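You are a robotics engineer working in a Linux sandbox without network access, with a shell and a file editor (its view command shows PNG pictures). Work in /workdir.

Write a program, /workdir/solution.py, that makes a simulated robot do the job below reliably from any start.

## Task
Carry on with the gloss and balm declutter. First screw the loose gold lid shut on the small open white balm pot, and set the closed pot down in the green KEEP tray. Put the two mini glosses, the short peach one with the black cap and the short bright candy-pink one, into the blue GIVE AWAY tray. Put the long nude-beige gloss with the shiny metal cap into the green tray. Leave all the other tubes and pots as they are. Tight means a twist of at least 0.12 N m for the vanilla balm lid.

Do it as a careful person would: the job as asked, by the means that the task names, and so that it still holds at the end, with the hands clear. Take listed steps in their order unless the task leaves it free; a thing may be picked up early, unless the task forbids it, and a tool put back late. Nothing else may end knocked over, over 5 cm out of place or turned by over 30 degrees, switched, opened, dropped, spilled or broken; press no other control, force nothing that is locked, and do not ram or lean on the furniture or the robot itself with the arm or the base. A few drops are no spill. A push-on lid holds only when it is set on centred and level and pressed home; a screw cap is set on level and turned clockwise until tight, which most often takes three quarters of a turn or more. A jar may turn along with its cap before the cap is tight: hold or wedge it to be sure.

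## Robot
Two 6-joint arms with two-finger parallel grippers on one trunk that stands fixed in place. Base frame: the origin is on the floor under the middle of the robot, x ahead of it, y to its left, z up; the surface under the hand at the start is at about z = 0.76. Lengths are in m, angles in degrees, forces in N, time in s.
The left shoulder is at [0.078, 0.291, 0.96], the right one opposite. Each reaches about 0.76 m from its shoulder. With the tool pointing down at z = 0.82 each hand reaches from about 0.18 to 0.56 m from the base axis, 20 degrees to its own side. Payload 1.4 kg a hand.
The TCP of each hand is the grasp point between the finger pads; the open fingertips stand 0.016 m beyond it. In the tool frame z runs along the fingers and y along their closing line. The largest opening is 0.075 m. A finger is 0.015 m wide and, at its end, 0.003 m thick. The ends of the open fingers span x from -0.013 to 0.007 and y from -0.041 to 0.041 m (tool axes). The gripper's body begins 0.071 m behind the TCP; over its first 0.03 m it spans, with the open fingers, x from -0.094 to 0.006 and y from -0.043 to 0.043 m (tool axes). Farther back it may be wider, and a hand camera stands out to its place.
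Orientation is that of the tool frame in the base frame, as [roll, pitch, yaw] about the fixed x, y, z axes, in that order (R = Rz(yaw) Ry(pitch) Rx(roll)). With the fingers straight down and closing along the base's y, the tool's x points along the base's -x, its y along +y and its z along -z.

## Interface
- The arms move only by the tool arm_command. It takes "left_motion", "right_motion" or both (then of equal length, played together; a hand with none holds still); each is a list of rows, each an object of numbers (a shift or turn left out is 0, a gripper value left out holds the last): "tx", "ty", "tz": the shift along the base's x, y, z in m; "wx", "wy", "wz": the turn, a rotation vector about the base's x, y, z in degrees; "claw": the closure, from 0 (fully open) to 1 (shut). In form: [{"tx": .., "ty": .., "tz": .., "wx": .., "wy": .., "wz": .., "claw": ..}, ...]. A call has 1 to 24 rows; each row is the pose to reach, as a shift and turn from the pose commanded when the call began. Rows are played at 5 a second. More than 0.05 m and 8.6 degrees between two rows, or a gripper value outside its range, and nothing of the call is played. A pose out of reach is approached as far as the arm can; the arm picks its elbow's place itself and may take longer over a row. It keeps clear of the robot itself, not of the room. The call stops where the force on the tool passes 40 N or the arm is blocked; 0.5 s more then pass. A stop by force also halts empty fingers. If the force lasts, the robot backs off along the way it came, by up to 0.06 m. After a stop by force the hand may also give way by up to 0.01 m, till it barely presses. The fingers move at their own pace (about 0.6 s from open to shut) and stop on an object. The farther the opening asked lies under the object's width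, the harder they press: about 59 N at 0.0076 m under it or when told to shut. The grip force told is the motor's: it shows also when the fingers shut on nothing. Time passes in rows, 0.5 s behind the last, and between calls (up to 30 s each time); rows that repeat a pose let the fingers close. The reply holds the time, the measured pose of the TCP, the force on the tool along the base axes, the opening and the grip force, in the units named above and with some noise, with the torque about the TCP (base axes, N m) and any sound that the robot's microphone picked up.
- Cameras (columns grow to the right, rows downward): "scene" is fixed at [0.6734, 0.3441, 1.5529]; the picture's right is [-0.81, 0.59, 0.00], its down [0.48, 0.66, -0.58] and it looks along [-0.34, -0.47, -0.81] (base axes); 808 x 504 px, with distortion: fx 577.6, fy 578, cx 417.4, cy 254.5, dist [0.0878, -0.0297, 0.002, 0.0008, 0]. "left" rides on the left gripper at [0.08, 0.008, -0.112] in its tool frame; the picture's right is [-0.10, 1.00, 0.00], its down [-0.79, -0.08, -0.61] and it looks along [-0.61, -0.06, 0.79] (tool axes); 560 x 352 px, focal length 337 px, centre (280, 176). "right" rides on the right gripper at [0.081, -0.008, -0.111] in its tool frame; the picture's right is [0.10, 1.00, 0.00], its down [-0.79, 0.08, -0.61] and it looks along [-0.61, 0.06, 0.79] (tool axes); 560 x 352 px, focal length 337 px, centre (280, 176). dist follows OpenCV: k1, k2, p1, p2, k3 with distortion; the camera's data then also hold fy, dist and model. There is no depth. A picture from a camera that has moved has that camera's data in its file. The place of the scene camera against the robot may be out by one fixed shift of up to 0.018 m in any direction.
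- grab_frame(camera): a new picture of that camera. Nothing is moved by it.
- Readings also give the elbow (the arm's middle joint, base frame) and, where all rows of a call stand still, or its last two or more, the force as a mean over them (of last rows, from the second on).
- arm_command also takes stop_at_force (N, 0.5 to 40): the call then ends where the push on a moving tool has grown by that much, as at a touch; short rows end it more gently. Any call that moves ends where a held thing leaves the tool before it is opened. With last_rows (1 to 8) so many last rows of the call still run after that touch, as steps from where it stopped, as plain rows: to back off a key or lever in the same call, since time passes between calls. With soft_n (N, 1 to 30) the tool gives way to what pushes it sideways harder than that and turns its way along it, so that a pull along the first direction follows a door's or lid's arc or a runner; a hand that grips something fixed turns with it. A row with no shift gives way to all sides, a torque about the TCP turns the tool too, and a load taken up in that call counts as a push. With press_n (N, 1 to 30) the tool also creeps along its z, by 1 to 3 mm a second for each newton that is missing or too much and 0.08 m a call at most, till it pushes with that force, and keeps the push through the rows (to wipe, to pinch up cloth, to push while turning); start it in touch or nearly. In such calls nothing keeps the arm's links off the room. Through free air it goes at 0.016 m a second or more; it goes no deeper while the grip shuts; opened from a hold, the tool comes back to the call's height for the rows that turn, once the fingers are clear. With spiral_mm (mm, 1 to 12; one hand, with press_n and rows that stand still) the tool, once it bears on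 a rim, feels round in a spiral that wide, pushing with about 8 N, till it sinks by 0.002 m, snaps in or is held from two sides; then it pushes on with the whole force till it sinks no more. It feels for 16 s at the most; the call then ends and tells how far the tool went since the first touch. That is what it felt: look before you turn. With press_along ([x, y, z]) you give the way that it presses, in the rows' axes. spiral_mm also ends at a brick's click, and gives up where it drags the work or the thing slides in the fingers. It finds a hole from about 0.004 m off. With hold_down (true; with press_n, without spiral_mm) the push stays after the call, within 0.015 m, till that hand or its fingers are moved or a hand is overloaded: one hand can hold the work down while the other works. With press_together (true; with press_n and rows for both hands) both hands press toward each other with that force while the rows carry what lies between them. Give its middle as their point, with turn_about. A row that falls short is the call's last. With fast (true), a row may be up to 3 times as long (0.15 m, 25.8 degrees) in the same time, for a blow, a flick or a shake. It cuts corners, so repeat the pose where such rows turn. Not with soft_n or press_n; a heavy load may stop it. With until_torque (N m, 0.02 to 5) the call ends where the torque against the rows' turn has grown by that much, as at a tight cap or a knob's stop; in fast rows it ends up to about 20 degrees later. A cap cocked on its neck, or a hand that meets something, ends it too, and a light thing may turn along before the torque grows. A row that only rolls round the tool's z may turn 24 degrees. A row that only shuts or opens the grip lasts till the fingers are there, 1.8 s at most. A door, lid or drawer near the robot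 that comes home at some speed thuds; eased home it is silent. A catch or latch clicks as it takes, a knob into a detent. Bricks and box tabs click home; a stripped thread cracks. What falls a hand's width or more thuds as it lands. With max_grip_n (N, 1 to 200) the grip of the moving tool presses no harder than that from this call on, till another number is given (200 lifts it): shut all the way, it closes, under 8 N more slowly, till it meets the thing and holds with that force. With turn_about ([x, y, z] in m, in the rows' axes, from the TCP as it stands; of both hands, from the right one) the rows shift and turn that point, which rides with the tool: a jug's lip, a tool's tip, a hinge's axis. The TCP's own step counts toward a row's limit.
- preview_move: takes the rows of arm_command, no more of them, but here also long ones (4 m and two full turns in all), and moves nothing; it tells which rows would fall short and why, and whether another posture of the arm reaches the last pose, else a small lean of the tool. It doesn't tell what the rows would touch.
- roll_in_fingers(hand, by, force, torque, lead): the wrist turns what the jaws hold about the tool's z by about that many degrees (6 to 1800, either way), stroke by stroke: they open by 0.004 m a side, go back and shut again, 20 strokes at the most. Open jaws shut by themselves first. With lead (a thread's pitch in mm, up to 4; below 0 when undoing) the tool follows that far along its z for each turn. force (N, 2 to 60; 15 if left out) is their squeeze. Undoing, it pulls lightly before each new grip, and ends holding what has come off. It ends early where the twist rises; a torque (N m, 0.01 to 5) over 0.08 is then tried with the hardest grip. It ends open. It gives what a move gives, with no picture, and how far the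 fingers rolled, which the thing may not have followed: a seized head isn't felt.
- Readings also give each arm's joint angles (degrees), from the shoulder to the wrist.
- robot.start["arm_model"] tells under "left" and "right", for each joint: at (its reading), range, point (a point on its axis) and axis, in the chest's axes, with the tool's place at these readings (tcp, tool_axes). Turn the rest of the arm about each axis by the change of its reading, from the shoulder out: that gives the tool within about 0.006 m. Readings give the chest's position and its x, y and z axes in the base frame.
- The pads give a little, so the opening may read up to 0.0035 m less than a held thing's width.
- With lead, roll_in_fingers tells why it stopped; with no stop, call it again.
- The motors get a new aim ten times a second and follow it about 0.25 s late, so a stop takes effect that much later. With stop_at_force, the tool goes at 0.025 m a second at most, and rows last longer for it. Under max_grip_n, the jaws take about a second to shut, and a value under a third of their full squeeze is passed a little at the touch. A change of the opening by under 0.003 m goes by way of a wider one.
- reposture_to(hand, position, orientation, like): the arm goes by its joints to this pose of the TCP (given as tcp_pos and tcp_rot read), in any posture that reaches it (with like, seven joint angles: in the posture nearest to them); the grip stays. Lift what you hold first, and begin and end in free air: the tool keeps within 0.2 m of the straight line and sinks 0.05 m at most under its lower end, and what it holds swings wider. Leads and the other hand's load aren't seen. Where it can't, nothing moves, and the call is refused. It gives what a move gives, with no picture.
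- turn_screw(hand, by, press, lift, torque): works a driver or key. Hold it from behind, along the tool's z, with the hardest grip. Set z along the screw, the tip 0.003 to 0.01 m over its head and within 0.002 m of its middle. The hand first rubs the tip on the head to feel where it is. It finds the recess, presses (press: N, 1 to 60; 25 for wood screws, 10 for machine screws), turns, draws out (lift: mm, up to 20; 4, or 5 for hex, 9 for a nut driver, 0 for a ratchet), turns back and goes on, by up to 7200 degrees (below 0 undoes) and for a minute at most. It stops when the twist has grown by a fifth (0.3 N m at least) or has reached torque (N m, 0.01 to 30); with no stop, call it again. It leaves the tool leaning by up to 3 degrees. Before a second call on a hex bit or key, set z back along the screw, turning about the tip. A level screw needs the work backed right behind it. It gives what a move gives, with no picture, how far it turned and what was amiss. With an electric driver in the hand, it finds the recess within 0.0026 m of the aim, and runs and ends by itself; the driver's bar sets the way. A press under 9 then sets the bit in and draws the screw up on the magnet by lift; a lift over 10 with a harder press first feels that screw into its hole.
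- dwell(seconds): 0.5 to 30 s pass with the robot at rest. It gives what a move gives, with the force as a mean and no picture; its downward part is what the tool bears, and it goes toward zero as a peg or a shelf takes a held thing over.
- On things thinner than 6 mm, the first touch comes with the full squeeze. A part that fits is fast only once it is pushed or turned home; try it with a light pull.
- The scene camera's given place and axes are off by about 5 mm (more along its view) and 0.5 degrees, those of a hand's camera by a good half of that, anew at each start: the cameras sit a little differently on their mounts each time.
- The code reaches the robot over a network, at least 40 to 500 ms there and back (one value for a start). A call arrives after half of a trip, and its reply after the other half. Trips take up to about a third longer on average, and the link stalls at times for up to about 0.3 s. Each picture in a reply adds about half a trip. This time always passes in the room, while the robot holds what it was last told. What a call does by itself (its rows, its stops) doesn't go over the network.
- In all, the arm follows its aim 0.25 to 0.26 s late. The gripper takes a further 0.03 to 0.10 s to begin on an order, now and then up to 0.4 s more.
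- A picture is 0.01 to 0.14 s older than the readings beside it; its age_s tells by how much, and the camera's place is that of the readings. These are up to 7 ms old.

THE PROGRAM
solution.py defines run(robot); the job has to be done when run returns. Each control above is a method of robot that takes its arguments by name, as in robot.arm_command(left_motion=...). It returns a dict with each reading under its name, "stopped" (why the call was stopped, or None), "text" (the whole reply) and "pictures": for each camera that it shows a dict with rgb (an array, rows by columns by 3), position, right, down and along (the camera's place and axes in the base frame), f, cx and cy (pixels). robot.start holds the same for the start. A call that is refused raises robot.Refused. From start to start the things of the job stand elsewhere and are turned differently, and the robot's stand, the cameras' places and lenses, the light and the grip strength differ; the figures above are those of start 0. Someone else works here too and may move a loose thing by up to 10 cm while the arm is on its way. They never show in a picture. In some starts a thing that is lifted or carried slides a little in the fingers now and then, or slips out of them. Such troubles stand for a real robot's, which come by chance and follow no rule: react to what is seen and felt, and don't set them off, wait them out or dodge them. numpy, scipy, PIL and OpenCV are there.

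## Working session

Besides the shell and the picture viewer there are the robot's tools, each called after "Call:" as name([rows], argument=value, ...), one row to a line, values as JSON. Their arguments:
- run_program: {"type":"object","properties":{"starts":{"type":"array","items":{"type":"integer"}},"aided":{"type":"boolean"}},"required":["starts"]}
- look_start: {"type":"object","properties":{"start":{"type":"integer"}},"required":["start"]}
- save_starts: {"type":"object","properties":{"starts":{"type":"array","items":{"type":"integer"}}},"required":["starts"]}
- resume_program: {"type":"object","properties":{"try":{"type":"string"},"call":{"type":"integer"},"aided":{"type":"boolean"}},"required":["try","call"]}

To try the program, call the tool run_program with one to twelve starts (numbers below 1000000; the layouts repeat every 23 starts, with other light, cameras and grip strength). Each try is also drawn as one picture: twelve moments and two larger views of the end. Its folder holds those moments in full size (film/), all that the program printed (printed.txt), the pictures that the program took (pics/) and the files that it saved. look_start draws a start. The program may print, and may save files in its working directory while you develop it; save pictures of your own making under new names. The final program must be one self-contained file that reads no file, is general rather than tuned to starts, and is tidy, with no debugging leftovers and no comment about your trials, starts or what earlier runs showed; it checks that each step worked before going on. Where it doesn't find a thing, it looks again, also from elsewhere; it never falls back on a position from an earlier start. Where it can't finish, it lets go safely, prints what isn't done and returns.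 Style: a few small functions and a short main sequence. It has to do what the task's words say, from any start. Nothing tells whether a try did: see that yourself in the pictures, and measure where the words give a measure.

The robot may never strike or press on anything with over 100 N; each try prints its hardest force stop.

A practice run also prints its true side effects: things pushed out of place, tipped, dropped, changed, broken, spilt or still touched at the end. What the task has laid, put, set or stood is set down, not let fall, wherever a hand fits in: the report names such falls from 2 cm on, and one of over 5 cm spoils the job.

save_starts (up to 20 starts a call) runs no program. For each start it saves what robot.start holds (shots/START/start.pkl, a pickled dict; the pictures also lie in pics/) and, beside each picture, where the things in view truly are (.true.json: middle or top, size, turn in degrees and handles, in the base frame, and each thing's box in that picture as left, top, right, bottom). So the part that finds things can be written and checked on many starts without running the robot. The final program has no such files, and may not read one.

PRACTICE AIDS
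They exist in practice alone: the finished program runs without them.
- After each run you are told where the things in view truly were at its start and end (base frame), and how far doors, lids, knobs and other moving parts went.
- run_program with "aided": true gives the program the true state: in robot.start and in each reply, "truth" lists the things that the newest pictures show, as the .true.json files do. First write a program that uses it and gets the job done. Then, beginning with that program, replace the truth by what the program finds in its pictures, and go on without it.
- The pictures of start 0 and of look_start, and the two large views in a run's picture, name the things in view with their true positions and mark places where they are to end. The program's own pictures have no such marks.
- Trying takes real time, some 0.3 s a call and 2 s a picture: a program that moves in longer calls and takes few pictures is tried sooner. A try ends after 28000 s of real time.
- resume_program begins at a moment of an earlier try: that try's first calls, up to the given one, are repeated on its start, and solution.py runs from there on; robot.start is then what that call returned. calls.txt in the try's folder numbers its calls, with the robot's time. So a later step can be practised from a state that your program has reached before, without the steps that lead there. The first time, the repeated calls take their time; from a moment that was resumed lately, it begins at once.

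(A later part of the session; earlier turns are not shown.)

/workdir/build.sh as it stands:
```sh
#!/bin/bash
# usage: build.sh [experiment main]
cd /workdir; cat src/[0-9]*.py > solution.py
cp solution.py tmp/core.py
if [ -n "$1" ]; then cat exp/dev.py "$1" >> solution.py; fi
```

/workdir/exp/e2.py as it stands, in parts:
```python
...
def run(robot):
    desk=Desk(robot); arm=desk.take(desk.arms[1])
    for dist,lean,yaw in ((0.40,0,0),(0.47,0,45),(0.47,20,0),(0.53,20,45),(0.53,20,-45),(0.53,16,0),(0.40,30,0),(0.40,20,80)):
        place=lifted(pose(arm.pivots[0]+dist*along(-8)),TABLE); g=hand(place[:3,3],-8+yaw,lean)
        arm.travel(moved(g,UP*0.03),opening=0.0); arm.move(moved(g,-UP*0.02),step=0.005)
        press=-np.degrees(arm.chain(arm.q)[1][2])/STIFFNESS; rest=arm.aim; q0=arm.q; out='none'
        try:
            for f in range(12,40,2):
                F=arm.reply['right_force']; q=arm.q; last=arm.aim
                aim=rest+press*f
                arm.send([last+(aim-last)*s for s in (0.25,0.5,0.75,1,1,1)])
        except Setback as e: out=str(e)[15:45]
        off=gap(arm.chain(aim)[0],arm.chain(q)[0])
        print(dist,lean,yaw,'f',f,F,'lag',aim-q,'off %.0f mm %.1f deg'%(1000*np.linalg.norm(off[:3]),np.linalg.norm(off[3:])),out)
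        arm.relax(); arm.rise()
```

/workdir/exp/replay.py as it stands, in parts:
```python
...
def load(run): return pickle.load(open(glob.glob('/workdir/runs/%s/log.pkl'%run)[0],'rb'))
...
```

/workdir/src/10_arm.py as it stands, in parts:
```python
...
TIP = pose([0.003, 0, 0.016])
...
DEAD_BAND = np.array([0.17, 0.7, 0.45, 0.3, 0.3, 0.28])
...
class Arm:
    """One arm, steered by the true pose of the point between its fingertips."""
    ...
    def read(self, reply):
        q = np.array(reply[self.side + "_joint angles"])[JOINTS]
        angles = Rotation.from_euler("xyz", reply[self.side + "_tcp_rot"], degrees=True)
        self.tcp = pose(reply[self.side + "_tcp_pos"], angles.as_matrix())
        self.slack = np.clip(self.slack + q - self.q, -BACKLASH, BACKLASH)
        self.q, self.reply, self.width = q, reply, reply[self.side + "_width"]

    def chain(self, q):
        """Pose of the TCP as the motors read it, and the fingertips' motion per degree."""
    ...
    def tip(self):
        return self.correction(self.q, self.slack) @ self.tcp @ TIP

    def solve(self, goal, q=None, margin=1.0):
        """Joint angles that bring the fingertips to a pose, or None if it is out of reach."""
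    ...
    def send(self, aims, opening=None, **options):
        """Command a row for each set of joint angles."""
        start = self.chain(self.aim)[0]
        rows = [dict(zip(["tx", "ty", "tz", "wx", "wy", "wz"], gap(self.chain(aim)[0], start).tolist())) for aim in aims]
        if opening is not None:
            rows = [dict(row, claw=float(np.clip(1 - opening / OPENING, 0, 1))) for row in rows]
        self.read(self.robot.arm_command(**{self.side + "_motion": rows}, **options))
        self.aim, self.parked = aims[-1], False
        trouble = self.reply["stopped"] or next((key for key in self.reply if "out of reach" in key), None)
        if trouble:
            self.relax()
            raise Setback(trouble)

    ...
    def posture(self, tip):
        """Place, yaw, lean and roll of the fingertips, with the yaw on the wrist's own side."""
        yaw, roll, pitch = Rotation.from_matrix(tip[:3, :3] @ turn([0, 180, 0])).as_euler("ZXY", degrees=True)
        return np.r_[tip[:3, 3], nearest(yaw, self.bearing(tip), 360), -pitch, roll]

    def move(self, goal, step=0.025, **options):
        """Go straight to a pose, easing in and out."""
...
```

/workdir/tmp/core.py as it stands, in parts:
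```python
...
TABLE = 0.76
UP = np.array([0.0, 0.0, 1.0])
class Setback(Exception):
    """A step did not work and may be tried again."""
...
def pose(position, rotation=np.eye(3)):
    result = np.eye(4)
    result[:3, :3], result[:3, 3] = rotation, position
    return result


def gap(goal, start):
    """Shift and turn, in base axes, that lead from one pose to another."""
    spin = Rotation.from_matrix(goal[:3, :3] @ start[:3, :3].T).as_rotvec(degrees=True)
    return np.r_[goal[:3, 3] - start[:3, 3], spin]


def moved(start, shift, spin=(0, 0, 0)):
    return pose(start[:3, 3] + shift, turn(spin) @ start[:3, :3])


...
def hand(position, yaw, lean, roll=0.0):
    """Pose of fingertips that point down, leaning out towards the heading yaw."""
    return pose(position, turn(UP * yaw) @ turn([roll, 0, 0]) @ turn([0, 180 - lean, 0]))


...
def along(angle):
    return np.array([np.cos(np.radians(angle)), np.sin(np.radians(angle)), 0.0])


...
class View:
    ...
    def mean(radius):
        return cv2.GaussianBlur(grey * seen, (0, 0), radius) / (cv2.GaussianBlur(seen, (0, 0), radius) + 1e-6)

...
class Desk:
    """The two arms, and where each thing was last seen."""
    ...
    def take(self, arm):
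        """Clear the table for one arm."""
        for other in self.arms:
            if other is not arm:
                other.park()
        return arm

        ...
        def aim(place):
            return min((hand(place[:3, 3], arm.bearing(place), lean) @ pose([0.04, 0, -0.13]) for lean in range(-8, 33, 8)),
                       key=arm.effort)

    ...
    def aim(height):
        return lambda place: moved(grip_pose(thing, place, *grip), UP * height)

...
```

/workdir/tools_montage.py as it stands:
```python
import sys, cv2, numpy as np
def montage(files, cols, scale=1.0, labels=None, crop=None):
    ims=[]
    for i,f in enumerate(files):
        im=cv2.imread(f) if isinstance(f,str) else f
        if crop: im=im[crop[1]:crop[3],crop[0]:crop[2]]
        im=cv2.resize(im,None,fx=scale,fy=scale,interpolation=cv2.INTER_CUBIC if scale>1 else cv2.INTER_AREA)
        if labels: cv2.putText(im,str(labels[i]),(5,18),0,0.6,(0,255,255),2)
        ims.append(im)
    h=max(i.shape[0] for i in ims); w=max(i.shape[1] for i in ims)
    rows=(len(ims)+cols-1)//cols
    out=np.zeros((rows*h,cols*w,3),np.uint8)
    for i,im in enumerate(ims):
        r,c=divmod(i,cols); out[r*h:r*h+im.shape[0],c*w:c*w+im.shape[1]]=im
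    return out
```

View /workdir/tmp/m.png

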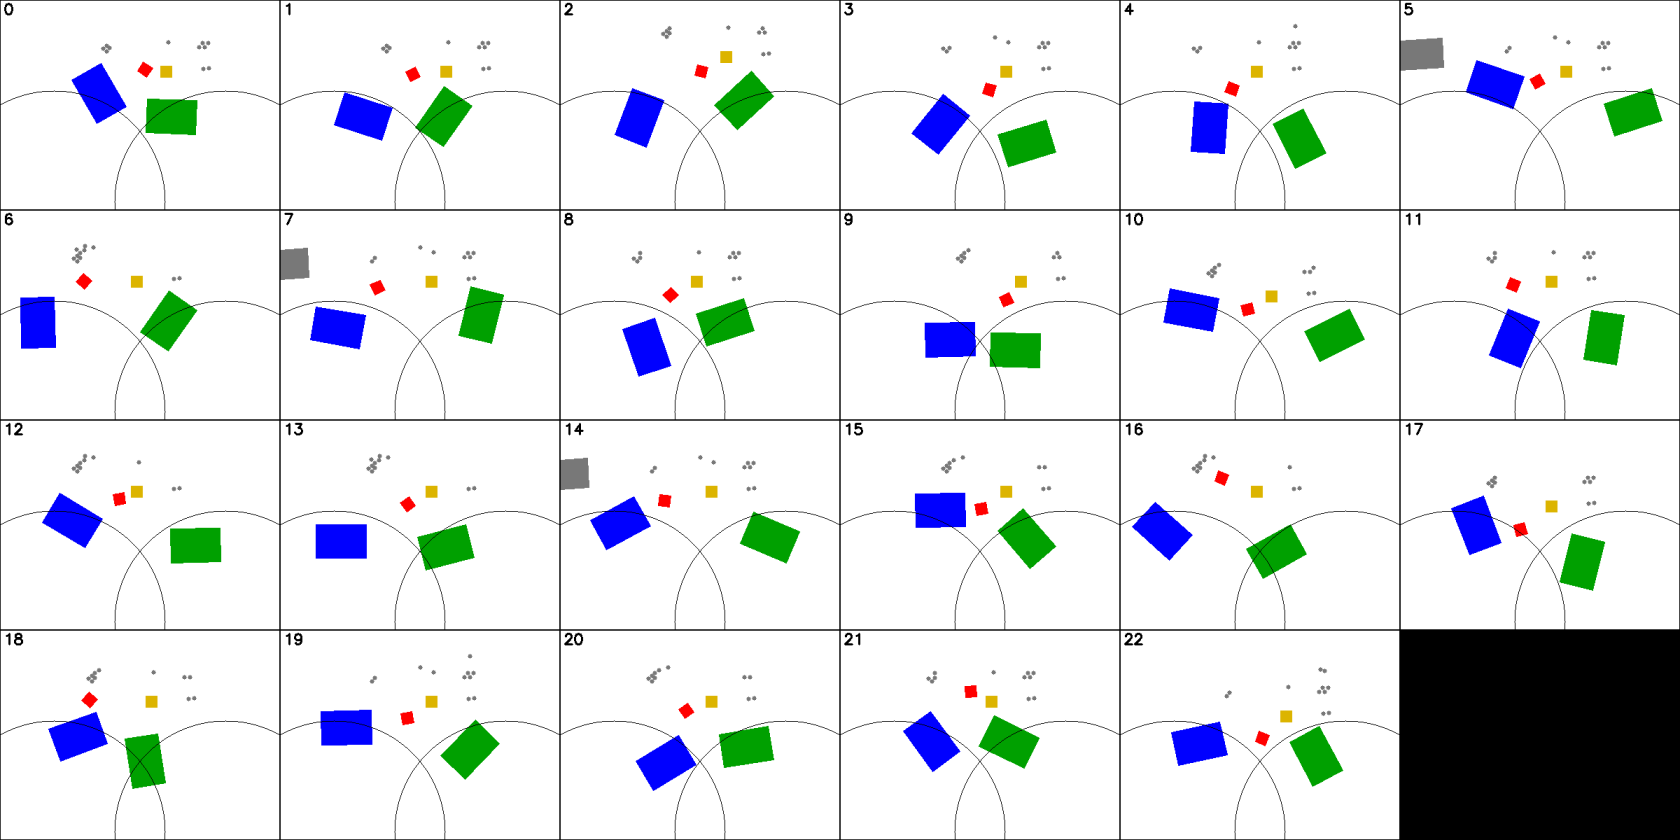

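```bash
cd /workdir/exp && cat > strokes.py <<'E'
from replay import *
def strokes(run,maxn=99):
    log=load(run)
    class R: start=log[0][2]
    arms={s:Arm(R,s) for s in ('left','right')}
    for n,kw,r in log:
        if n=='mark:calib': arms[kw['side']].error=kw['error']
    H=[]
    for n,kw,r in log:
        if n in('arm_command','dwell'):
            for s,a in arms.items():
                if s+'_motion' in kw:
                    a.read(r); H.append((len(kw[s+'_motion']),a.posture(a.tip()),a.width,r[s+'_force'],r[s+'_torque']))
    k=0
    for i,h in enumerate(H):
        if h[0]==23 and h[2]<0.04 and H[i-1][0]==6 and H[i-1][3][2]>4 and k<maxn:
            k+=1; w=H[i-2:i+2]
            print('z',np.array([1000*(x[1][2]-TABLE) for x in w]).round(1),'lean',np.array([x[1][4] for x in w]).round(1),'roll',np.array([x[1][5] for x in w]).round(1),'F',h[3],'Tz',h[4][2],'d',np.round(1000*(w[2][1]-w[0][1])[:2]))
if __name__=='__main__':
    for run in sys.argv[1:]: print(run); strokes(run,11)
E
python3 strokes.py 022_start9 022_start13
```

```text
022_start9
z [13.6  8.3  4.2 12.2] lean [-0.1 -0.4 -0.1  0.3] roll [-0.1  0.5 -0.9 -0.1] F [0.6, 1.4, 30.2] Tz 0.06 d [-3. -3.]
z [14.2 13.2 12.  13.5] lean [-0.5 -0.4 -0.1  0.2] roll [0.6 0.7 0.4 0.6] F [5.6, 3.2, 9.3] Tz 0.08 d [-0.  1.]
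z [15.4  9.6  8.5 11.7] lean [0.3 0.6 0.8 0.9] roll [0.4 0.7 0.3 0.6] F [3.9, 1.5, 19.1] Tz 0.06 d [-1. -0.]
z [13.7  8.4  4.4 12. ] lean [-0.4 -0.5 -0.3  0.2] roll [ 0.5  0.7 -0.3  0.3] F [-0.9, 0.3, 30.4] Tz 0.05 d [-3. -2.]
z [14.1 12.7 12.1 13.7] lean [0.5 0.6 0.1 0.1] roll [0.1 0.2 0.1 0.1] F [0.5, -0.4, 9.3] Tz 0.1 d [-3.  2.]
z [14.1 11.2 11.1 13. ] lean [-0.2  0.2 -0.   0.1] roll [1.3 1.2 0.7 0.8] F [4.1, 1.7, 12.0] Tz 0.09 d [-1.  1.]
z [14.2 10.8 10.2 12.7] lean [ 0.   0.4 -0.2 -0.2] roll [0.8 0.8 0.  0.3] F [3.6, 0.5, 16.6] Tz 0.12 d [-3.  0.]
z [13.5 10.2  9.7 12.9] lean [-0.3 -0.3 -0.1 -0. ] roll [0.8 0.9 0.4 0.6] F [1.9, 1.6, 21.3] Tz 0.13 d [-3. -1.]
z [13.7  9.7  9.2 13.4] lean [-0.3 -0.5 -0.7 -0.4] roll [ 0.4  0.4 -0.3  0.1] F [2.3, 1.7, 24.8] Tz 0.17 d [-2. -1.]
z [14.3  8.4  5.5 13.6] lean [-0.4 -0.8 -0.9 -0.2] roll [ 0.6  0.8 -0.4  0.4] F [0.8, 1.2, 31.0] Tz 0.19 d [-5. -4.]
z [12.2  6.2  3.3 11.2] lean [-0.5 -1.  -0.9 -0.2] roll [-0.2  0.1 -0.9 -0.3] F [1.1, 1.5, 31.3] Tz 0.18 d [-4. -4.]
022_start13
z [11.8  1.5 -0.1 10.4] lean [16.9 15.8 15.8 16.8] roll [2.2 3.1 1.2 1.9] F [-1.3, -0.8, 24.6] Tz 0.15 d [-6. -8.]
z [15.7 13.6 12.2 15.3] lean [16.9 16.8 17.  17.3] roll [-0.4 -0.4 -1.  -0.9] F [-6.5, -7.0, 7.7] Tz 0.15 d [-0. -3.]
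z [13.1  5.3  4.3 11.1] lean [15.6 14.9 14.5 15.1] roll [ 0.4  1.  -0.4 -0.1] F [0.1, 0.4, 17.6] Tz 0.17 d [-6. -7.]
z [14.5  4.   2.3 12.4] lean [14.  12.6 13.  14. ] roll [0.6 1.2 0.1 0.6] F [1.7, 2.1, 25.6] Tz 0.06 d [-8. -4.]
z [13.1 11.1 10.  12.7] lean [11.5 11.4 10.2 10.5] roll [ 0.5  0.6 -0.1 -0. ] F [-8.4, -6.2, 6.8] Tz 0.09 d [-8. -2.]
z [14.8 11.3  9.7 13.9] lean [10.9 10.8 10.5 10.8] roll [ 0.9  0.8 -0.   0.2] F [-5.5, -5.0, 10.5] Tz 0.08 d [-4. -2.]
z [14.5  7.4  6.6 12.4] lean [11.8 10.8  9.9 10.4] roll [0.3 0.7 0.3 0.6] F [-4.4, -2.4, 14.8] Tz 0.08 d [-10.  -3.]
z [12.3  6.5  5.2 11.9] lean [9.4 8.9 8.4 9. ] roll [0.7 0.9 0.2 0.5] F [-1.4, -1.0, 20.2] Tz 0.18 d [-6. -1.]
z [13.6  5.6  3.3 12.5] lean [6.9 6.2 5.  5.8] roll [ 0.7  0.9 -0.1  0.2] F [0.8, 2.4, 24.9] Tz 0.22 d [-11.  -4.]
z [16.   5.8  4.3 14.2] lean [7.2 6.5 5.3 6.1] roll [ 0.7  0.8 -0.8 -0.5] F [-0.5, 0.9, 27.1] Tz 0.11 d [-12.  -8.]
z [15.8  6.5  4.9 14.7] lean [2.7 2.  0.1 0.7] roll [ 0.7  0.8 -0.9 -0.6] F [-0.7, 0.4, 27.2] Tz 0.15 d [-13.  -8.]
```

```bash
cd /workdir/exp && cat > settles.py <<'E'
from replay import *
run,lo,hi=sys.argv[1],int(sys.argv[2]),int(sys.argv[3])
log=load(run)
class R: start=log[0][2]
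arms={s:Arm(R,s) for s in ('left','right')}
for n,kw,r in log:
    if n=='mark:calib': arms[kw['side']].error=kw['error']
c=0; cmd={s:a.tcp.copy() for s,a in arms.items()}; aim={s:a.q.copy() for s,a in arms.items()}
for n,kw,r in log:
    if n.startswith(('mark','start')): continue
    c+=1
    if n=='dwell':
        for a in arms.values(): a.read(r)
    for s,a in arms.items():
        if s+'_motion' in kw:
            q0=a.q; a.read(r); row=kw[s+'_motion'][-1]
            g=moved(a.chain(aim[s])[0],np.array([row[k] for k in('tx','ty','tz')]),[row[k] for k in('wx','wy','wz')]); a0=aim[s].copy()
            for _ in range(15):
                t,J=a.chain(aim[s]); m=gap(g@TIP,t@TIP); st=np.linalg.lstsq(J,m,rcond=None)[0]; aim[s]=aim[s]+st/max(1,np.abs(st).max()/20)
            if lo<=c<=hi: print(c,len(kw[s+'_motion']),np.round(1000*(a.tip()[:3,3]-[0.45,0,TABLE]),1),'daim',np.clip(aim[s]-a0,-9,9),'dq',np.clip(a.q-q0,-9,9),'lag',aim[s]-a.q)
E
grep -n "" ../runs/022_start13/calls.txt | sed -n '100,104p' | cut -c1-150; python3 - <<'E'
import sys; sys.path.insert(0,'/workdir/exp')
from replay import *
log=load('022_start13'); s=''
c=0
for n,kw,r in log:
    if n.startswith(('mark','start')): continue
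    c+=1
    m=kw.get('left_motion') or kw.get('right_motion')
    if c>90 and c<260: s+=(' [%d]'%c if c%20==0 else '')+' '+(str(len(m)) if m else n[0])
print(s)
E
```

```text
100:100 212.1 s arm_command
101:101 213.8 s arm_command
102:102 215.5 s arm_command
103:103 217.7 s arm_command
104:104 219.8 s arm_command
 4 4 4 6 5 6 13 6 6 [100] 4 4 4 5 5 22 4 4 5 5 6 d g 4 4 4 4 4 4 4 [120] 4 4 4 4 4 4 4 5 6 23 6 5 22 d g 4 4 4 4 4 [140] 4 4 4 4 4 4 4 4 4 5 6 23 6 5 22 d g 4 4 4 [160] 4 4 4 5 6 23 6 5 19 d g 4 4 4 4 5 6 23 6 5 [180] 16 d g 4 5 6 23 6 5 14 d g 4 4 4 4 4 4 4 5 [200] 6 23 6 5 12 d g 4 4 4 4 4 4 4 5 6 23 6 5 12 [220] d d g 4 4 4 4 4 4 4 5 6 23 6 5 12 d g 4 4 [240] 4 4 4 4 5 6 23 6 5 12 d g 4 4 4 5 6 23 6 5
```

```bash
cd /workdir/exp && python3 settles.py 022_start13 111 128; python3 settles.py 022_start13 133 150
```

```text
113 4 [13.7 42.5 16.6] daim [ 0.31  0.   -0.07 -1.1  -1.09  0.  ] dq [ 0.1 -0.2 -0.3 -0.5 -1.3  0. ] lag [ 0.06 -0.56 -0.21 -0.25 -0.24  0.18]
114 4 [10.6 41.  13. ] daim [-0.22  0.99  0.65  0.56 -0.18 -0.  ] dq [-0.1  0.2  0.5  0.  -0.2  0. ] lag [-0.05  0.24 -0.06  0.31 -0.22  0.18]
115 4 [13.5 43.6 14.4] daim [-0.14 -0.66 -0.3  -0.65 -0.09  0.  ] dq [ 0.   0.3 -0.8 -0.1 -0.1  0. ] lag [-0.2  -0.73  0.45 -0.24 -0.21  0.18]
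116 4 [10.8 40.7 12.7] daim [-0.1  -0.03 -0.    0.94  0.   -0.  ] dq [-0.1  0.   0.3  0.6 -0.1  0.1] lag [-0.19 -0.75  0.15  0.1  -0.11  0.08]
117 4 [13.9 43.1 20.4] daim [-0.07 -0.05 -0.53 -0.42 -0.2   0.  ] dq [-0.1 -0.4 -1.2  0.6 -0.2  0. ] lag [-0.17 -0.4   0.82 -0.92 -0.11  0.08]
118 4 [11.1 40.4 13.1] daim [-0.    0.95  0.5  -0.08  0.   -0.  ] dq [ 0.   0.4  1.1 -0.6  0.   0. ] lag [-0.17  0.15  0.22 -0.41 -0.11  0.08]
119 4 [14.4 42.7 16.6] daim [-0.04 -0.57 -0.56 -0.17 -0.25  0.  ] dq [-0.2 -0.2 -0.5 -0.2 -0.2  0. ] lag [-0.01 -0.22  0.16 -0.38 -0.16  0.08]
120 4 [10.6 39.3 11.8] daim [-0.    0.65  0.28  0.84 -0.17 -0.  ] dq [0.1 0.4 0.4 0.5 0.  0. ] lag [-0.11  0.03  0.04 -0.04 -0.33  0.08]
121 4 [11.4 40.1 11.4] daim [ 0.   -0.48 -0.49 -0.43 -0.28  0.  ] dq [ 0.  -0.1  0.2 -0.6 -0.3  0. ] lag [-0.11 -0.35 -0.65  0.14 -0.31  0.08]
122 4 [15.9 43.7 18.6] daim [-0.03 -0.12 -0.24 -0.   -0.26  0.  ] dq [ 0.  -0.2 -1.2  0.3  0.   0. ] lag [-0.13 -0.27  0.31 -0.16 -0.57  0.08]
123 4 [10.7 41.2 15.6] daim [ 0.24  0.75  0.35  0.82 -0.11 -0.  ] dq [ 0.   0.1  0.5  0.7 -0.4  0. ] lag [ 0.11  0.38  0.16 -0.04 -0.28  0.08]
124 4 [10.8 41.6 12.2] daim [-0.24  0.04  0.2  -0.54  0.54 -0.45] dq [-0.1  0.5 -0.2 -0.3  0.3 -0.2] lag [-0.03 -0.08  0.55 -0.28 -0.04 -0.17]
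125 4 [14.3 41.7 17.4] daim [-0.15 -0.38 -0.98  0.49  0.26 -0.  ] dq [-0.1 -0.1 -1.   0.6  0.2 -0.2] lag [-0.08 -0.36  0.57 -0.39  0.02  0.03]
126 4 [10.7 39.1 12.3] daim [ 0.2   0.82  0.26  0.6  -0.41  0.  ] dq [0.1 0.2 0.7 0.1 0.  0.1] lag [ 0.02  0.26  0.13  0.11 -0.4  -0.07]
127 5 [ 8.9 38.1 11.8] daim [0. 0. 0. 0. 0. 0.] dq [-0.1 -0.1  0.2  0.3 -0.2 -0.1] lag [ 0.12  0.36 -0.07 -0.19 -0.2   0.03]
128 6 [ 5.9 34.1  1.5] daim [-0.13  9.    5.18  5.29  2.96 -0.08] dq [ 0.2  1.4 -0.4  0.5  0.2 -0.1] lag [-0.21  8.    5.51  4.6   2.56  0.05]
135 4 [ 8.1 37.2 16.3] daim [-0.07 -0.96 -0.31  2.07  1.34 -0.  ] dq [-0.1 -0.1 -0.4  2.3  0.4 -0.3] lag [-0.13 -0.35  0.13  0.05  0.48 -0.01]
136 4 [ 5.9 34.7 13. ] daim [ 0.26  0.79  0.28  0.2   0.43 -0.  ] dq [0.1 0.2 0.5 0.1 0.3 0. ] lag [ 0.03  0.24 -0.1   0.14  0.6  -0.02]
137 4 [11.1 37.  17.4] daim [ 0.09 -0.65 -0.27 -0.6   0.23 -0.  ] dq [ 0.1 -0.1 -0.9 -0.2  0.6  0. ] lag [ 0.03 -0.31  0.53 -0.25  0.23 -0.02]
138 4 [ 6.7 33.  14.8] daim [ 0.17  0.77  0.25  0.83  0.   -0.  ] dq [0.1 0.1 0.3 0.9 0.1 0. ] lag [ 0.1   0.36  0.48 -0.32  0.13 -0.02]
139 4 [ 6.3 33.  10.6] daim [ 0.12  0.06  0.04 -0.58 -0.43  0.  ] dq [ 0.1  0.2  0.7 -1.  -0.1  0. ] lag [ 0.12  0.22 -0.18  0.09 -0.2  -0.02]
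140 4 [11.1 38.  18.4] daim [ 0.08 -0.7  -0.37 -0.47 -0.15  0.  ] dq [ 0.  -0.3 -1.3  0.3 -0.1  0. ] lag [ 0.19 -0.18  0.75 -0.67 -0.25 -0.01]
141 4 [ 3.  31.6  9.5] daim [ 0.08  0.66  0.32  1.29  0.54 -0.  ] dq [0.  0.3 1.6 0.3 0.2 0. ] lag [ 0.28  0.18 -0.53  0.31  0.09 -0.02]
142 4 [11.5 39.4 17.9] daim [ 0.03 -0.68 -0.42 -1.28 -0.    0.  ] dq [ 0.2 -0.1 -1.7 -0.6  0.1  0. ] lag [ 0.11 -0.39  0.75 -0.37 -0.01 -0.02]
143 4 [ 5.8 35.4 15.1] daim [ 0.04  0.85  0.28  1.31  0.41 -0.  ] dq [ 0.1  0.1  0.3  1.2  0.1 -0.1] lag [ 0.04  0.36  0.73 -0.26  0.3   0.08]
144 4 [ 5.7 34.4 12.8] daim [ 0.    0.06  0.05 -0.41  0.3  -0.  ] dq [ 0.   0.1  0.4 -0.4  0.1  0. ] lag [ 0.04  0.32  0.38 -0.27  0.5   0.08]
145 4 [11.4 38.6 20.8] daim [ 0.   -0.73 -0.76 -0.32  0.13  0.  ] dq [-0.1 -0.2 -1.5  0.3  0.4  0. ] lag [ 0.14 -0.22  1.13 -0.89  0.23  0.08]
146 4 [ 5.6 33.2 13.7] daim [ 0.06  0.77  0.53  1.36  0.14 -0.  ] dq [0.1 0.3 1.1 0.4 0.2 0. ] lag [0.1  0.25 0.55 0.07 0.17 0.08]
147 4 [ 8.4 35.1 15.4] daim [ 0.04  0.   -0.85 -0.89 -0.    0.  ] dq [ 0.  -0.1 -0.4 -0.5  0.   0. ] lag [ 0.14  0.35  0.1  -0.32  0.17  0.08]
148 4 [ 8.4 36.3 15.7] daim [ 0.06  0.07  0.24 -0.07 -0.43  0.  ] dq [ 0.1  0.1 -0.1  0.   0.   0.1] lag [ 0.1   0.32  0.45 -0.38 -0.26 -0.02]
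149 5 [ 8.6 35.9 15.7] daim [0. 0. 0. 0. 0. 0.] dq [ 0.   0.  -0.1  0.1 -0.1  0. ] lag [ 0.1   0.32  0.55 -0.48 -0.16 -0.02]
150 6 [ 8.4 35.9 13.6] daim [-0.11  2.69  1.14  2.48  0.78  0.11] dq [ 0.   0.3  0.1 -0.2  0.2  0. ] lag [-0.01  2.71  1.58  2.2   0.42  0.1 ]
```

```bash
cd /workdir && cat > exp/e4.py <<'E'
def rest(self):
    for _ in range(6):
        before = self.tcp
        self.read(self.robot.dwell(seconds=0.5))
        if np.linalg.norm((self.tcp - before)[:3, 3]) < 0.0004: break
def settle2(self, goal, shares, gain, wait, pre, sideways=0.0007, upright=0.001):
    weights = 1 / np.array([0.0002, 0.0002, 0.0005, 0.7, 0.7, 0.7])
    for k in range(14):
        if wait: rest(self)
        miss = gap(goal, self.tip())
        if np.linalg.norm(miss[:2]) < sideways and abs(miss[2]) < upright:
            return k
        jacobian = self.chain(self.q)[1]
        system = np.vstack([jacobian * weights[:, None], np.diag([10, 20, 8, 2.5, 2.5, 2.5])])
        step = gain*np.linalg.lstsq(system, np.r_[miss * weights, np.zeros(6)], rcond=None)[0]
        step *= np.linalg.norm(jacobian[:3] * step, axis=0) > 0.0002*gain
        step += np.sign(step) * np.maximum(0, pre * DEAD_BAND - np.sign(step) * (self.aim - self.q))
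        self.send([self.aim + step * share for share in shares])
    return 14
def ease(n,h=0): return list(0.5-0.5*np.cos(np.pi*np.arange(1,n+1)/n))+[1]*h
@logged
def run(robot):
    desk=Desk(robot); rng=np.random.default_rng(1)
    V={'A':((0.3,0.7,1,1),1,False,0.55),'B':((0.3,0.7,1,1),1,True,0.55),'C':(ease(9,1),1,False,0.55),'D':(ease(9,1),0.8,True,0.55),'E':(ease(14,2),0.9,False,0.7)}
    for arm in desk.arms:
        desk.take(arm); R={k:[] for k in V}
        for i in range(8):
            dist,lean=[(0.36,8),(0.47,8),(0.52,16),(0.55,24)][i%4]; b=-arm.sign*35
            for k,v in V.items():
                p=pose(arm.pivots[0]+dist*along(b)); p[2,3]=TABLE+0.09
                g=hand(p[:3,3],b+(45 if i<4 else 0),lean)
                arm.move(moved(g,UP*0.01+rng.normal(0,0.004,3),UP*(-30)),step=0.01); arm.move(g,step=0.004)
                n=settle2(arm,g,*v); arm.read(robot.dwell(seconds=1.5)); m=gap(g,arm.tip())
                R[k].append((n,1000*np.linalg.norm(m[:2]),1000*abs(m[2])))
        print(arm.side,*['%s n%.1f/%d xy%.1f z%.1f;'%(k,np.mean(r,0)[0],*np.max(r,0)) for k,r in R.items()])
E
./build.sh exp/e4.py && python3 -c "import solution"
```

```text
(no output)
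```

Call:
run_program(starts=[13,16], aided=true)

```text
start 13: the program ran to its end; ended at 1916 s after 776 calls; force stops 1, the hardest at 40 N; side effects: none; picture: runs/023_start13/film.png
truly, at the start (base frame, m): vanilla balm pot middle [0.478, 0.041, 0.768], turned -144.0 degrees; keep tray top [0.331, -0.088, 0.764], turned 104.0 degrees; peach mini lip gloss middle [0.59, 0.163, 0.767], turned -39.0 degrees; give away tray middle [0.352, 0.268, 0.774], turned -90.0 degrees; pink mini lip gloss middle [0.601, 0.154, 0.766], turned -39.0 degrees; nude lip gloss middle [0.529, -0.165, 0.767], turned -174.0 degrees; keep tray middle [0.331, -0.088, 0.774], turned 104.0 degrees; vanilla balm lid middle [0.52, -0.04, 0.764], turned -90.0 degrees; nude lip gloss wand middle [0.531, -0.184, 0.767], turned -174.0 degrees; peach mini lip gloss wand middle [0.6, 0.175, 0.767], turned -39.0 degrees; dusty rose lip gloss middle [0.619, 0.153, 0.767], turned -40.0 degrees; pink mini lip gloss wand middle [0.609, 0.163, 0.766], turned -39.0 degrees; plum lip gloss middle [0.627, 0.139, 0.767], turned -40.0 degrees; pearl lip oil middle [0.636, 0.108, 0.769], turned -40.0 degrees; slim lilac lip gloss middle [0.641, 0.136, 0.765], turned -41.0 degrees; dusty rose lip gloss wand middle [0.63, 0.166, 0.767], turned -40.0 degrees
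truly, at the end (base frame, m): vanilla balm pot middle [0.478, 0.041, 0.768], turned -144.0 degrees; keep tray top [0.331, -0.088, 0.764], turned 104.0 degrees; peach mini lip gloss middle [0.59, 0.163, 0.767], turned -39.0 degrees; give away tray middle [0.352, 0.268, 0.774], turned -90.0 degrees; pink mini lip gloss middle [0.601, 0.154, 0.766], turned -39.0 degrees; nude lip gloss middle [0.529, -0.165, 0.767], turned -174.0 degrees; keep tray middle [0.331, -0.088, 0.774], turned 104.0 degrees; vanilla balm lid middle [0.52, -0.04, 0.764], turned -90.0 degrees; slim cherry lipstick middle [0.62, -0.046, 0.766], turned -22.0 degrees; slim cherry lipstick cap middle [0.638, -0.001, 0.766], turned -22.0 degrees; clear lip gloss middle [0.604, -0.152, 0.767], turned 176.0 degrees; coral lip gloss wand middle [0.619, -0.163, 0.767], turned -4.0 degrees; pearl lip oil middle [0.636, 0.108, 0.769], turned -40.0 degrees; plum lip gloss middle [0.627, 0.139, 0.767], turned -40.0 degrees; nude lip gloss wand middle [0.531, -0.184, 0.767], turned -174.0 degrees; clear lip gloss wand middle [0.603, -0.171, 0.767], turned 176.0 degrees
left A n4.6/14 xy9.2 z7.9; B n7.4/14 xy1.1 z2.0; C n9.9/14 xy1.9 z3.6; D n8.0/14 xy10.8 z14.3; E n8.4/14 xy3.9 z4.2;
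CRASH Setback('stopped in row 4 (right hand): the force on the tool passed its limit at 40 N (the readings are from after the stop); the commanded pose is now the measured one') [('run', 926), ('run', 975), ('settle2', 960), ('send', 186)]

start 16: the program ran to its end; ended at 605 s after 284 calls; force stops 0; side effects: none; picture: runs/023_start16/film.png
truly, at the start (base frame, m): vanilla balm pot middle [0.567, 0.13, 0.768], turned 69.0 degrees; keep tray top [0.317, -0.056, 0.764], turned 119.0 degrees; peach mini lip gloss middle [0.59, 0.213, 0.767], turned -39.0 degrees; give away tray middle [0.386, 0.332, 0.774], turned 48.0 degrees; pink mini lip gloss middle [0.601, 0.204, 0.766], turned -39.0 degrees; nude lip gloss middle [0.529, -0.115, 0.767], turned -174.0 degrees; keep tray middle [0.317, -0.056, 0.774], turned 119.0 degrees; vanilla balm lid middle [0.52, 0.01, 0.764], turned -90.0 degrees; nude lip gloss wand middle [0.531, -0.134, 0.767], turned -174.0 degrees; peach mini lip gloss wand middle [0.6, 0.225, 0.767], turned -39.0 degrees; dusty rose lip gloss middle [0.619, 0.203, 0.767], turned -40.0 degrees; pink mini lip gloss wand middle [0.609, 0.213, 0.766], turned -39.0 degrees; plum lip gloss middle [0.627, 0.189, 0.767], turned -40.0 degrees; pearl lip oil middle [0.636, 0.158, 0.769], turned -40.0 degrees; clear lip gloss middle [0.604, -0.102, 0.767], turned 176.0 degrees; slim lilac lip gloss middle [0.641, 0.186, 0.765], turned -41.0 degrees
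truly, at the end (base frame, m): vanilla balm pot middle [0.567, 0.13, 0.768], turned 69.0 degrees; keep tray top [0.317, -0.056, 0.764], turned 119.0 degrees; peach mini lip gloss middle [0.59, 0.213, 0.767], turned -39.0 degrees; give away tray middle [0.386, 0.332, 0.774], turned 48.0 degrees; pink mini lip gloss middle [0.601, 0.204, 0.766], turned -39.0 degrees; nude lip gloss middle [0.529, -0.115, 0.767], turned -174.0 degrees; keep tray middle [0.317, -0.056, 0.774], turned 119.0 degrees; vanilla balm lid middle [0.52, 0.01, 0.764], turned -90.0 degrees; slim cherry lipstick middle [0.62, 0.004, 0.766], turned -22.0 degrees; clear lip gloss middle [0.604, -0.102, 0.767], turned 176.0 degrees; coral lip gloss wand middle [0.619, -0.113, 0.767], turned -4.0 degrees; nude lip gloss wand middle [0.531, -0.134, 0.767], turned -174.0 degrees; slim cherry lipstick cap middle [0.638, 0.049, 0.766], turned -22.0 degrees; clear lip gloss wand middle [0.603, -0.121, 0.767], turned 176.0 degrees; coral lip gloss middle [0.617, -0.132, 0.767], turned -4.0 degrees; orchid shimmer lip gloss wand middle [0.679, -0.107, 0.771], turned -14.0 degrees
CRASH Setback('the way is out of reach') [('run', 926), ('run', 974), ('move', 227)]
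```

```bash
cd /workdir/exp && python3 - <<'E'
from replay import *
log=load('023_start13')
rows=[(n,kw,r) for n,kw,r in log if n in('arm_command','dwell')]
for n,kw,r in rows[-14:]:
    m=kw.get('right_motion'); print(n[0],len(m) if m else '',r['right_tcp_pos'],r['right_joint angles'],r['right_force'])
# unrest: dwells in which the pose changed by > 1.5 mm
import collections
C=collections.Counter(); N=collections.Counter()
for (n0,_,a),(n,kw,r) in zip(rows,rows[1:]):
    if n=='dwell':
        for s in('left','right'):
            d=np.linalg.norm(np.subtract(r[s+'_tcp_pos'],a[s+'_tcp_pos'])); q=r[s+'_joint angles']
            key=(s,int(round(q[3]/4)*4),int(round(q[4]/10)*10),int(round(q[6]/20)*20)); N[key]+=1; C[key]+=d>0.0015
print([(k,C[k],N[k]) for k in sorted(N) if k[1]<100])
E
```

```text
d  [0.5145, 0.0125, 0.879] [32.5, 64.7, 0.0, 28.5, 68.9, 72.7, -45.1] [-7.4, -4.1, -1.4]
a 4 [0.5041, 0.0088, 0.8442] [32.7, 67.0, 0.0, 31.5, 68.0, 72.6, -45.1] [12.5, 6.8, -0.4]
d  [0.503, 0.0081, 0.8423] [32.7, 66.9, 0.0, 31.9, 68.0, 72.6, -45.1] [11.8, 6.3, -0.8]
d  [0.5029, 0.0081, 0.8424] [32.7, 66.9, 0.0, 31.9, 68.0, 72.6, -45.1] [11.6, 6.7, 0.4]
a 4 [0.5117, 0.0124, 0.87] [32.5, 65.1, 0.0, 29.7, 68.3, 72.3, -45.1] [-4.7, -1.9, -1.7]
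d  [0.5118, 0.0124, 0.8701] [32.5, 65.1, 0.0, 29.7, 68.4, 72.3, -45.1] [-3.9, -2.4, -2.8]
a 4 [0.5085, 0.0114, 0.865] [32.6, 65.6, 0.0, 29.7, 69.0, 72.5, -45.1] [-0.4, -1.3, 0.0]
d  [0.5084, 0.0114, 0.865] [32.6, 65.6, 0.0, 29.7, 69.0, 72.5, -45.1] [-1.0, -0.3, -0.3]
a 4 [0.5107, 0.0116, 0.86] [32.5, 66.2, 0.0, 29.6, 68.3, 72.5, -45.1] [9.7, 5.5, 0.5]
d  [0.5101, 0.0113, 0.8549] [32.5, 67.1, 0.0, 29.1, 68.6, 72.5, -45.1] [8.7, 5.6, -0.1]
d  [0.51, 0.0113, 0.855] [32.5, 67.0, 0.0, 29.1, 68.6, 72.5, -45.1] [8.5, 4.2, 0.8]
a 4 [0.5081, 0.0085, 0.8661] [32.4, 65.6, 0.0, 29.4, 69.7, 72.2, -45.1] [-16.1, -8.7, -5.3]
d  [0.5082, 0.0085, 0.8661] [32.3, 65.6, 0.0, 29.4, 69.7, 72.2, -45.1] [-16.7, -9.7, -4.8]
a 4 [0.499, 0.0049, 0.8456] [32.5, 67.9, 0.0, 29.1, 71.2, 72.2, -45.1] [4.3, 2.1, -0.4]
[(('left', 24, 70, 40), np.int64(0), 1), (('left', 28, 70, 40), np.int64(1), 11), (('left', 32, 70, 40), np.int64(0), 22), (('left', 36, 70, 40), np.int64(0), 15), (('left', 40, 70, 40), np.int64(0), 6), (('left', 44, 60, 0), np.int64(0), 26), (('left', 48, 50, 0), np.int64(0), 8), (('left', 48, 60, 0), np.int64(0), 1), (('left', 52, 50, 0), np.int64(0), 6), (('left', 52, 70, 0), np.int64(0), 11), (('left', 56, 60, 0), np.int64(0), 3), (('left', 56, 70, 0), np.int64(0), 8), (('left', 56, 70, 40), np.int64(0), 30), (('left', 96, 50, 0), np.int64(0), 5), (('right', 28, 70, -40), np.int64(1), 6), (('right', 32, 70, -40), np.int64(3), 16), (('right', 36, 70, -40), np.int64(0), 17), (('right', 56, 70, -40), np.int64(0), 17)]
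```

```bash
cd /workdir/exp && python3 - <<'E'
from replay import *
for run in('023_start13','023_start16'):
    log=load(run); k=0; n_it=0; moves=0; line=''
    for n,kw,r in log:
        if n=='arm_command':
            m=kw.get('left_motion') or kw.get('right_motion'); s='left' if 'left_motion' in kw else 'right'; moves+=1
        if n=='dwell' and kw['seconds']==1.5:
            line+=' %s%d'%('ABCDE'[k%5],moves-2); moves=0; k+=1
            if k%5==0: print(run,s,'elbow %.0f'%r[s+'_joint angles'][3],line); line=''
E
```

```text
023_start13 left elbow 99  A1 B7 C5 D3 E3
023_start13 left elbow 55  A2 B9 C14 D14 E14
023_start13 left elbow 36  A3 B5 C14 D7 E4
023_start13 left elbow 32  A14 B11 C14 D14 E5
023_start13 left elbow 98  A3 B7 C2 D3 E7
023_start13 left elbow 53  A1 B2 C14 D14 E14
023_start13 left elbow 47  A4 B14 C14 D6 E14
023_start13 left elbow 50  A10 B4 C2 D3 E6
023_start13 right elbow 98  A5 B2 C2 D3 E6
023_start13 right elbow 56  A7 B6 C14 D3 E7
023_start13 right elbow 32  A14 B2 C2 D14 E7
023_start16 left elbow 99  A3 B3 C4 D4 E2
023_start16 left elbow 55  A1 B14 C3 D10 E1
023_start16 left elbow 38  A3 B14 C4 D1 E12
023_start16 left elbow 24  A13 B9 C14 D14 E14
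```

```bash
cd /workdir && cat > exp/e4.py <<'E'
def near(self,goal):
    miss = gap(goal, self.tip()); return np.linalg.norm(miss[:2]) < 0.0007 and abs(miss[2]) < 0.001
def confirm(self,goal):
    if near(self,goal): self.read(self.robot.dwell(seconds=0.5))
    return near(self,goal)
def settleG(self, goal, gain=1, pre=0.55, shares=(0.3,0.7,1,1), reg=(10, 20, 8, 2.5, 2.5, 2.5)):
    weights = 1 / np.array([0.0002, 0.0002, 0.0005, 0.7, 0.7, 0.7])
    for k in range(14):
        if confirm(self,goal): return k
        miss = gap(goal, self.tip())
        jacobian = self.chain(self.q)[1]
        system = np.vstack([jacobian * weights[:, None], np.diag(reg)])
        step = gain*np.linalg.lstsq(system, np.r_[miss * weights, np.zeros(6)], rcond=None)[0]
        step *= np.linalg.norm(jacobian[:3] * step, axis=0) > 0.0002*gain
        step += np.sign(step) * np.maximum(0, pre * DEAD_BAND - np.sign(step) * (self.aim - self.q))
        self.send([self.aim + step * share for share in shares])
    return 14
def settleF(self, goal, amp, rep=1):
    aim=self.solve(goal)
    for k in range(14):
        if confirm(self,goal): return k
        if k: aim=aim+0.8*(self.solve(goal)-self.q)
        n=12//rep
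        self.send([aim+(-1)**i*amp*(1-i/n)*DEAD_BAND for i in range(n) for _ in range(rep)]+[aim])
    return 14
@logged
def run(robot):
    desk=Desk(robot); rng=np.random.default_rng(1)
    V={'G':settleG,'H':lambda a,g:settleG(a,g,0.7,0.45,(1,1,1,1,1)),'F3':lambda a,g:settleF(a,g,3),'F6':lambda a,g:settleF(a,g,6),'F2r':lambda a,g:settleF(a,g,2,2)}
    for arm in desk.arms:
        desk.take(arm); R={k:[] for k in V}; E=[]
        for i in range(6):
            dist,lean=[(0.49,16),(0.53,24),(0.57,36)][i%3]; b=-arm.sign*35
            for k,v in V.items():
                p=pose(arm.pivots[0]+dist*along(b)); p[2,3]=TABLE+0.06
                g=hand(p[:3,3],b+(20 if i<3 else -5),lean)
                try:
                    arm.move(moved(g,UP*0.01+rng.normal(0,0.003,3)),step=0.01); arm.move(g,step=0.004)
                    n=v(arm,g); arm.read(robot.dwell(seconds=1.5)); m=gap(g,arm.tip())
                    R[k].append((n,1000*np.linalg.norm(m[:2]),1000*abs(m[2])))
                except Setback as e: print(k,str(e)[:40])
            E.append(int(arm.q[2]))
        print(arm.side,E,*['%s %s xy%.1f z%.1f;'%(k,np.int32(r)[:,0],*np.max(r,0)[1:]) for k,r in R.items()])
E
./build.sh exp/e4.py && python3 -c "import solution"
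```

```text
(no output)
```

Call:
run_program(starts=[13,16], aided=true)

```text
start 13: the program ran to its end; ended at 42 s after 18 calls; force stops 0; side effects: none; picture: runs/024_start13/film.png
truly, at the start (base frame, m): vanilla balm pot middle [0.478, 0.041, 0.768], turned -144.0 degrees; keep tray top [0.331, -0.088, 0.764], turned 104.0 degrees; peach mini lip gloss middle [0.59, 0.163, 0.767], turned -39.0 degrees; give away tray middle [0.352, 0.268, 0.774], turned -90.0 degrees; pink mini lip gloss middle [0.601, 0.154, 0.766], turned -39.0 degrees; nude lip gloss middle [0.529, -0.165, 0.767], turned -174.0 degrees; keep tray middle [0.331, -0.088, 0.774], turned 104.0 degrees; vanilla balm lid middle [0.52, -0.04, 0.764], turned -90.0 degrees; nude lip gloss wand middle [0.531, -0.184, 0.767], turned -174.0 degrees; peach mini lip gloss wand middle [0.6, 0.175, 0.767], turned -39.0 degrees; dusty rose lip gloss middle [0.619, 0.153, 0.767], turned -40.0 degrees; pink mini lip gloss wand middle [0.609, 0.163, 0.766], turned -39.0 degrees; plum lip gloss middle [0.627, 0.139, 0.767], turned -40.0 degrees; pearl lip oil middle [0.636, 0.108, 0.769], turned -40.0 degrees; slim lilac lip gloss middle [0.641, 0.136, 0.765], turned -41.0 degrees; dusty rose lip gloss wand middle [0.63, 0.166, 0.767], turned -40.0 degrees
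truly, at the end (base frame, m): vanilla balm pot middle [0.478, 0.041, 0.768], turned -144.0 degrees; keep tray top [0.331, -0.088, 0.764], turned 104.0 degrees; peach mini lip gloss middle [0.59, 0.163, 0.767], turned -39.0 degrees; give away tray middle [0.352, 0.268, 0.774], turned -90.0 degrees; pink mini lip gloss middle [0.601, 0.154, 0.766], turned -39.0 degrees; nude lip gloss middle [0.529, -0.165, 0.767], turned -174.0 degrees; keep tray middle [0.331, -0.088, 0.774], turned 104.0 degrees; vanilla balm lid middle [0.52, -0.04, 0.764], turned -90.0 degrees; slim cherry lipstick middle [0.62, -0.046, 0.766], turned -22.0 degrees; slim cherry lipstick cap middle [0.638, -0.001, 0.766], turned -22.0 degrees; pearl lip oil middle [0.636, 0.108, 0.769], turned -40.0 degrees; plum lip gloss middle [0.627, 0.139, 0.767], turned -40.0 degrees; dusty rose lip gloss middle [0.619, 0.153, 0.767], turned -40.0 degrees; slim lilac lip gloss middle [0.641, 0.136, 0.765], turned -41.0 degrees; clear lip gloss middle [0.604, -0.152, 0.767], turned 176.0 degrees; pink mini lip gloss wand middle [0.609, 0.163, 0.766], turned -39.0 degrees
CRASH Refused('row 2 steps farther than a row can; nothing moved') [('run', 926), ('run', 981), ('<lambda>', 971), ('settleF', 966), ('send', 181), ('f', 918), ('call', 67), ('_answer', 53)]

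start 16: the program ran to its end; ended at 50 s after 26 calls; force stops 0; side effects: none; picture: runs/024_start16/film.png
truly, at the start (base frame, m): vanilla balm pot middle [0.567, 0.13, 0.768], turned 69.0 degrees; keep tray top [0.317, -0.056, 0.764], turned 119.0 degrees; peach mini lip gloss middle [0.59, 0.213, 0.767], turned -39.0 degrees; give away tray middle [0.386, 0.332, 0.774], turned 48.0 degrees; pink mini lip gloss middle [0.601, 0.204, 0.766], turned -39.0 degrees; nude lip gloss middle [0.529, -0.115, 0.767], turned -174.0 degrees; keep tray middle [0.317, -0.056, 0.774], turned 119.0 degrees; vanilla balm lid middle [0.52, 0.01, 0.764], turned -90.0 degrees; nude lip gloss wand middle [0.531, -0.134, 0.767], turned -174.0 degrees; peach mini lip gloss wand middle [0.6, 0.225, 0.767], turned -39.0 degrees; dusty rose lip gloss middle [0.619, 0.203, 0.767], turned -40.0 degrees; pink mini lip gloss wand middle [0.609, 0.213, 0.766], turned -39.0 degrees; plum lip gloss middle [0.627, 0.189, 0.767], turned -40.0 degrees; pearl lip oil middle [0.636, 0.158, 0.769], turned -40.0 degrees; clear lip gloss middle [0.604, -0.102, 0.767], turned 176.0 degrees; slim lilac lip gloss middle [0.641, 0.186, 0.765], turned -41.0 degrees
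truly, at the end (base frame, m): vanilla balm pot middle [0.567, 0.13, 0.768], turned 69.0 degrees; keep tray top [0.317, -0.056, 0.764], turned 119.0 degrees; peach mini lip gloss middle [0.59, 0.213, 0.767], turned -39.0 degrees; give away tray middle [0.386, 0.332, 0.774], turned 48.0 degrees; pink mini lip gloss middle [0.601, 0.204, 0.766], turned -39.0 degrees; nude lip gloss middle [0.529, -0.115, 0.767], turned -174.0 degrees; keep tray middle [0.317, -0.056, 0.774], turned 119.0 degrees; vanilla balm lid middle [0.52, 0.01, 0.764], turned -90.0 degrees; slim cherry lipstick middle [0.62, 0.004, 0.766], turned -22.0 degrees; slim cherry lipstick cap middle [0.638, 0.049, 0.766], turned -22.0 degrees; clear lip gloss middle [0.604, -0.102, 0.767], turned 176.0 degrees; coral lip gloss wand middle [0.619, -0.113, 0.767], turned -4.0 degrees; nude lip gloss wand middle [0.531, -0.134, 0.767], turned -174.0 degrees; clear lip gloss wand middle [0.603, -0.121, 0.767], turned 176.0 degrees; coral lip gloss middle [0.617, -0.132, 0.767], turned -4.0 degrees; pearl lip oil middle [0.636, 0.158, 0.769], turned -40.0 degrees
CRASH Refused('row 2 steps farther than a row can; nothing moved') [('run', 926), ('run', 981), ('<lambda>', 971), ('settleF', 966), ('send', 181), ('f', 918), ('call', 67), ('_answer', 53)]
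```

```bash
cd /workdir && python3 - <<'E'
p='src/10_arm.py'; s=open(p).read()
s=s.replace('''        self.read(self.robot.arm_command(**{self.side + "_motion": rows}, **options))
''','''        try:
            self.read(self.robot.arm_command(**{self.side + "_motion": rows}, **options))
        except self.robot.Refused as refusal:
            raise Setback(refusal) from refusal
''')
open(p,'w').write(s)
E
sed -i "s/'F3':lambda a,g:settleF(a,g,3),'F6':lambda a,g:settleF(a,g,6)/'F2':lambda a,g:settleF(a,g,1.8),'F3':lambda a,g:settleF(a,g,3.2)/" exp/e4.py; ./build.sh exp/e4.py && python3 -c "import solution"
```

```text
(no output)
```

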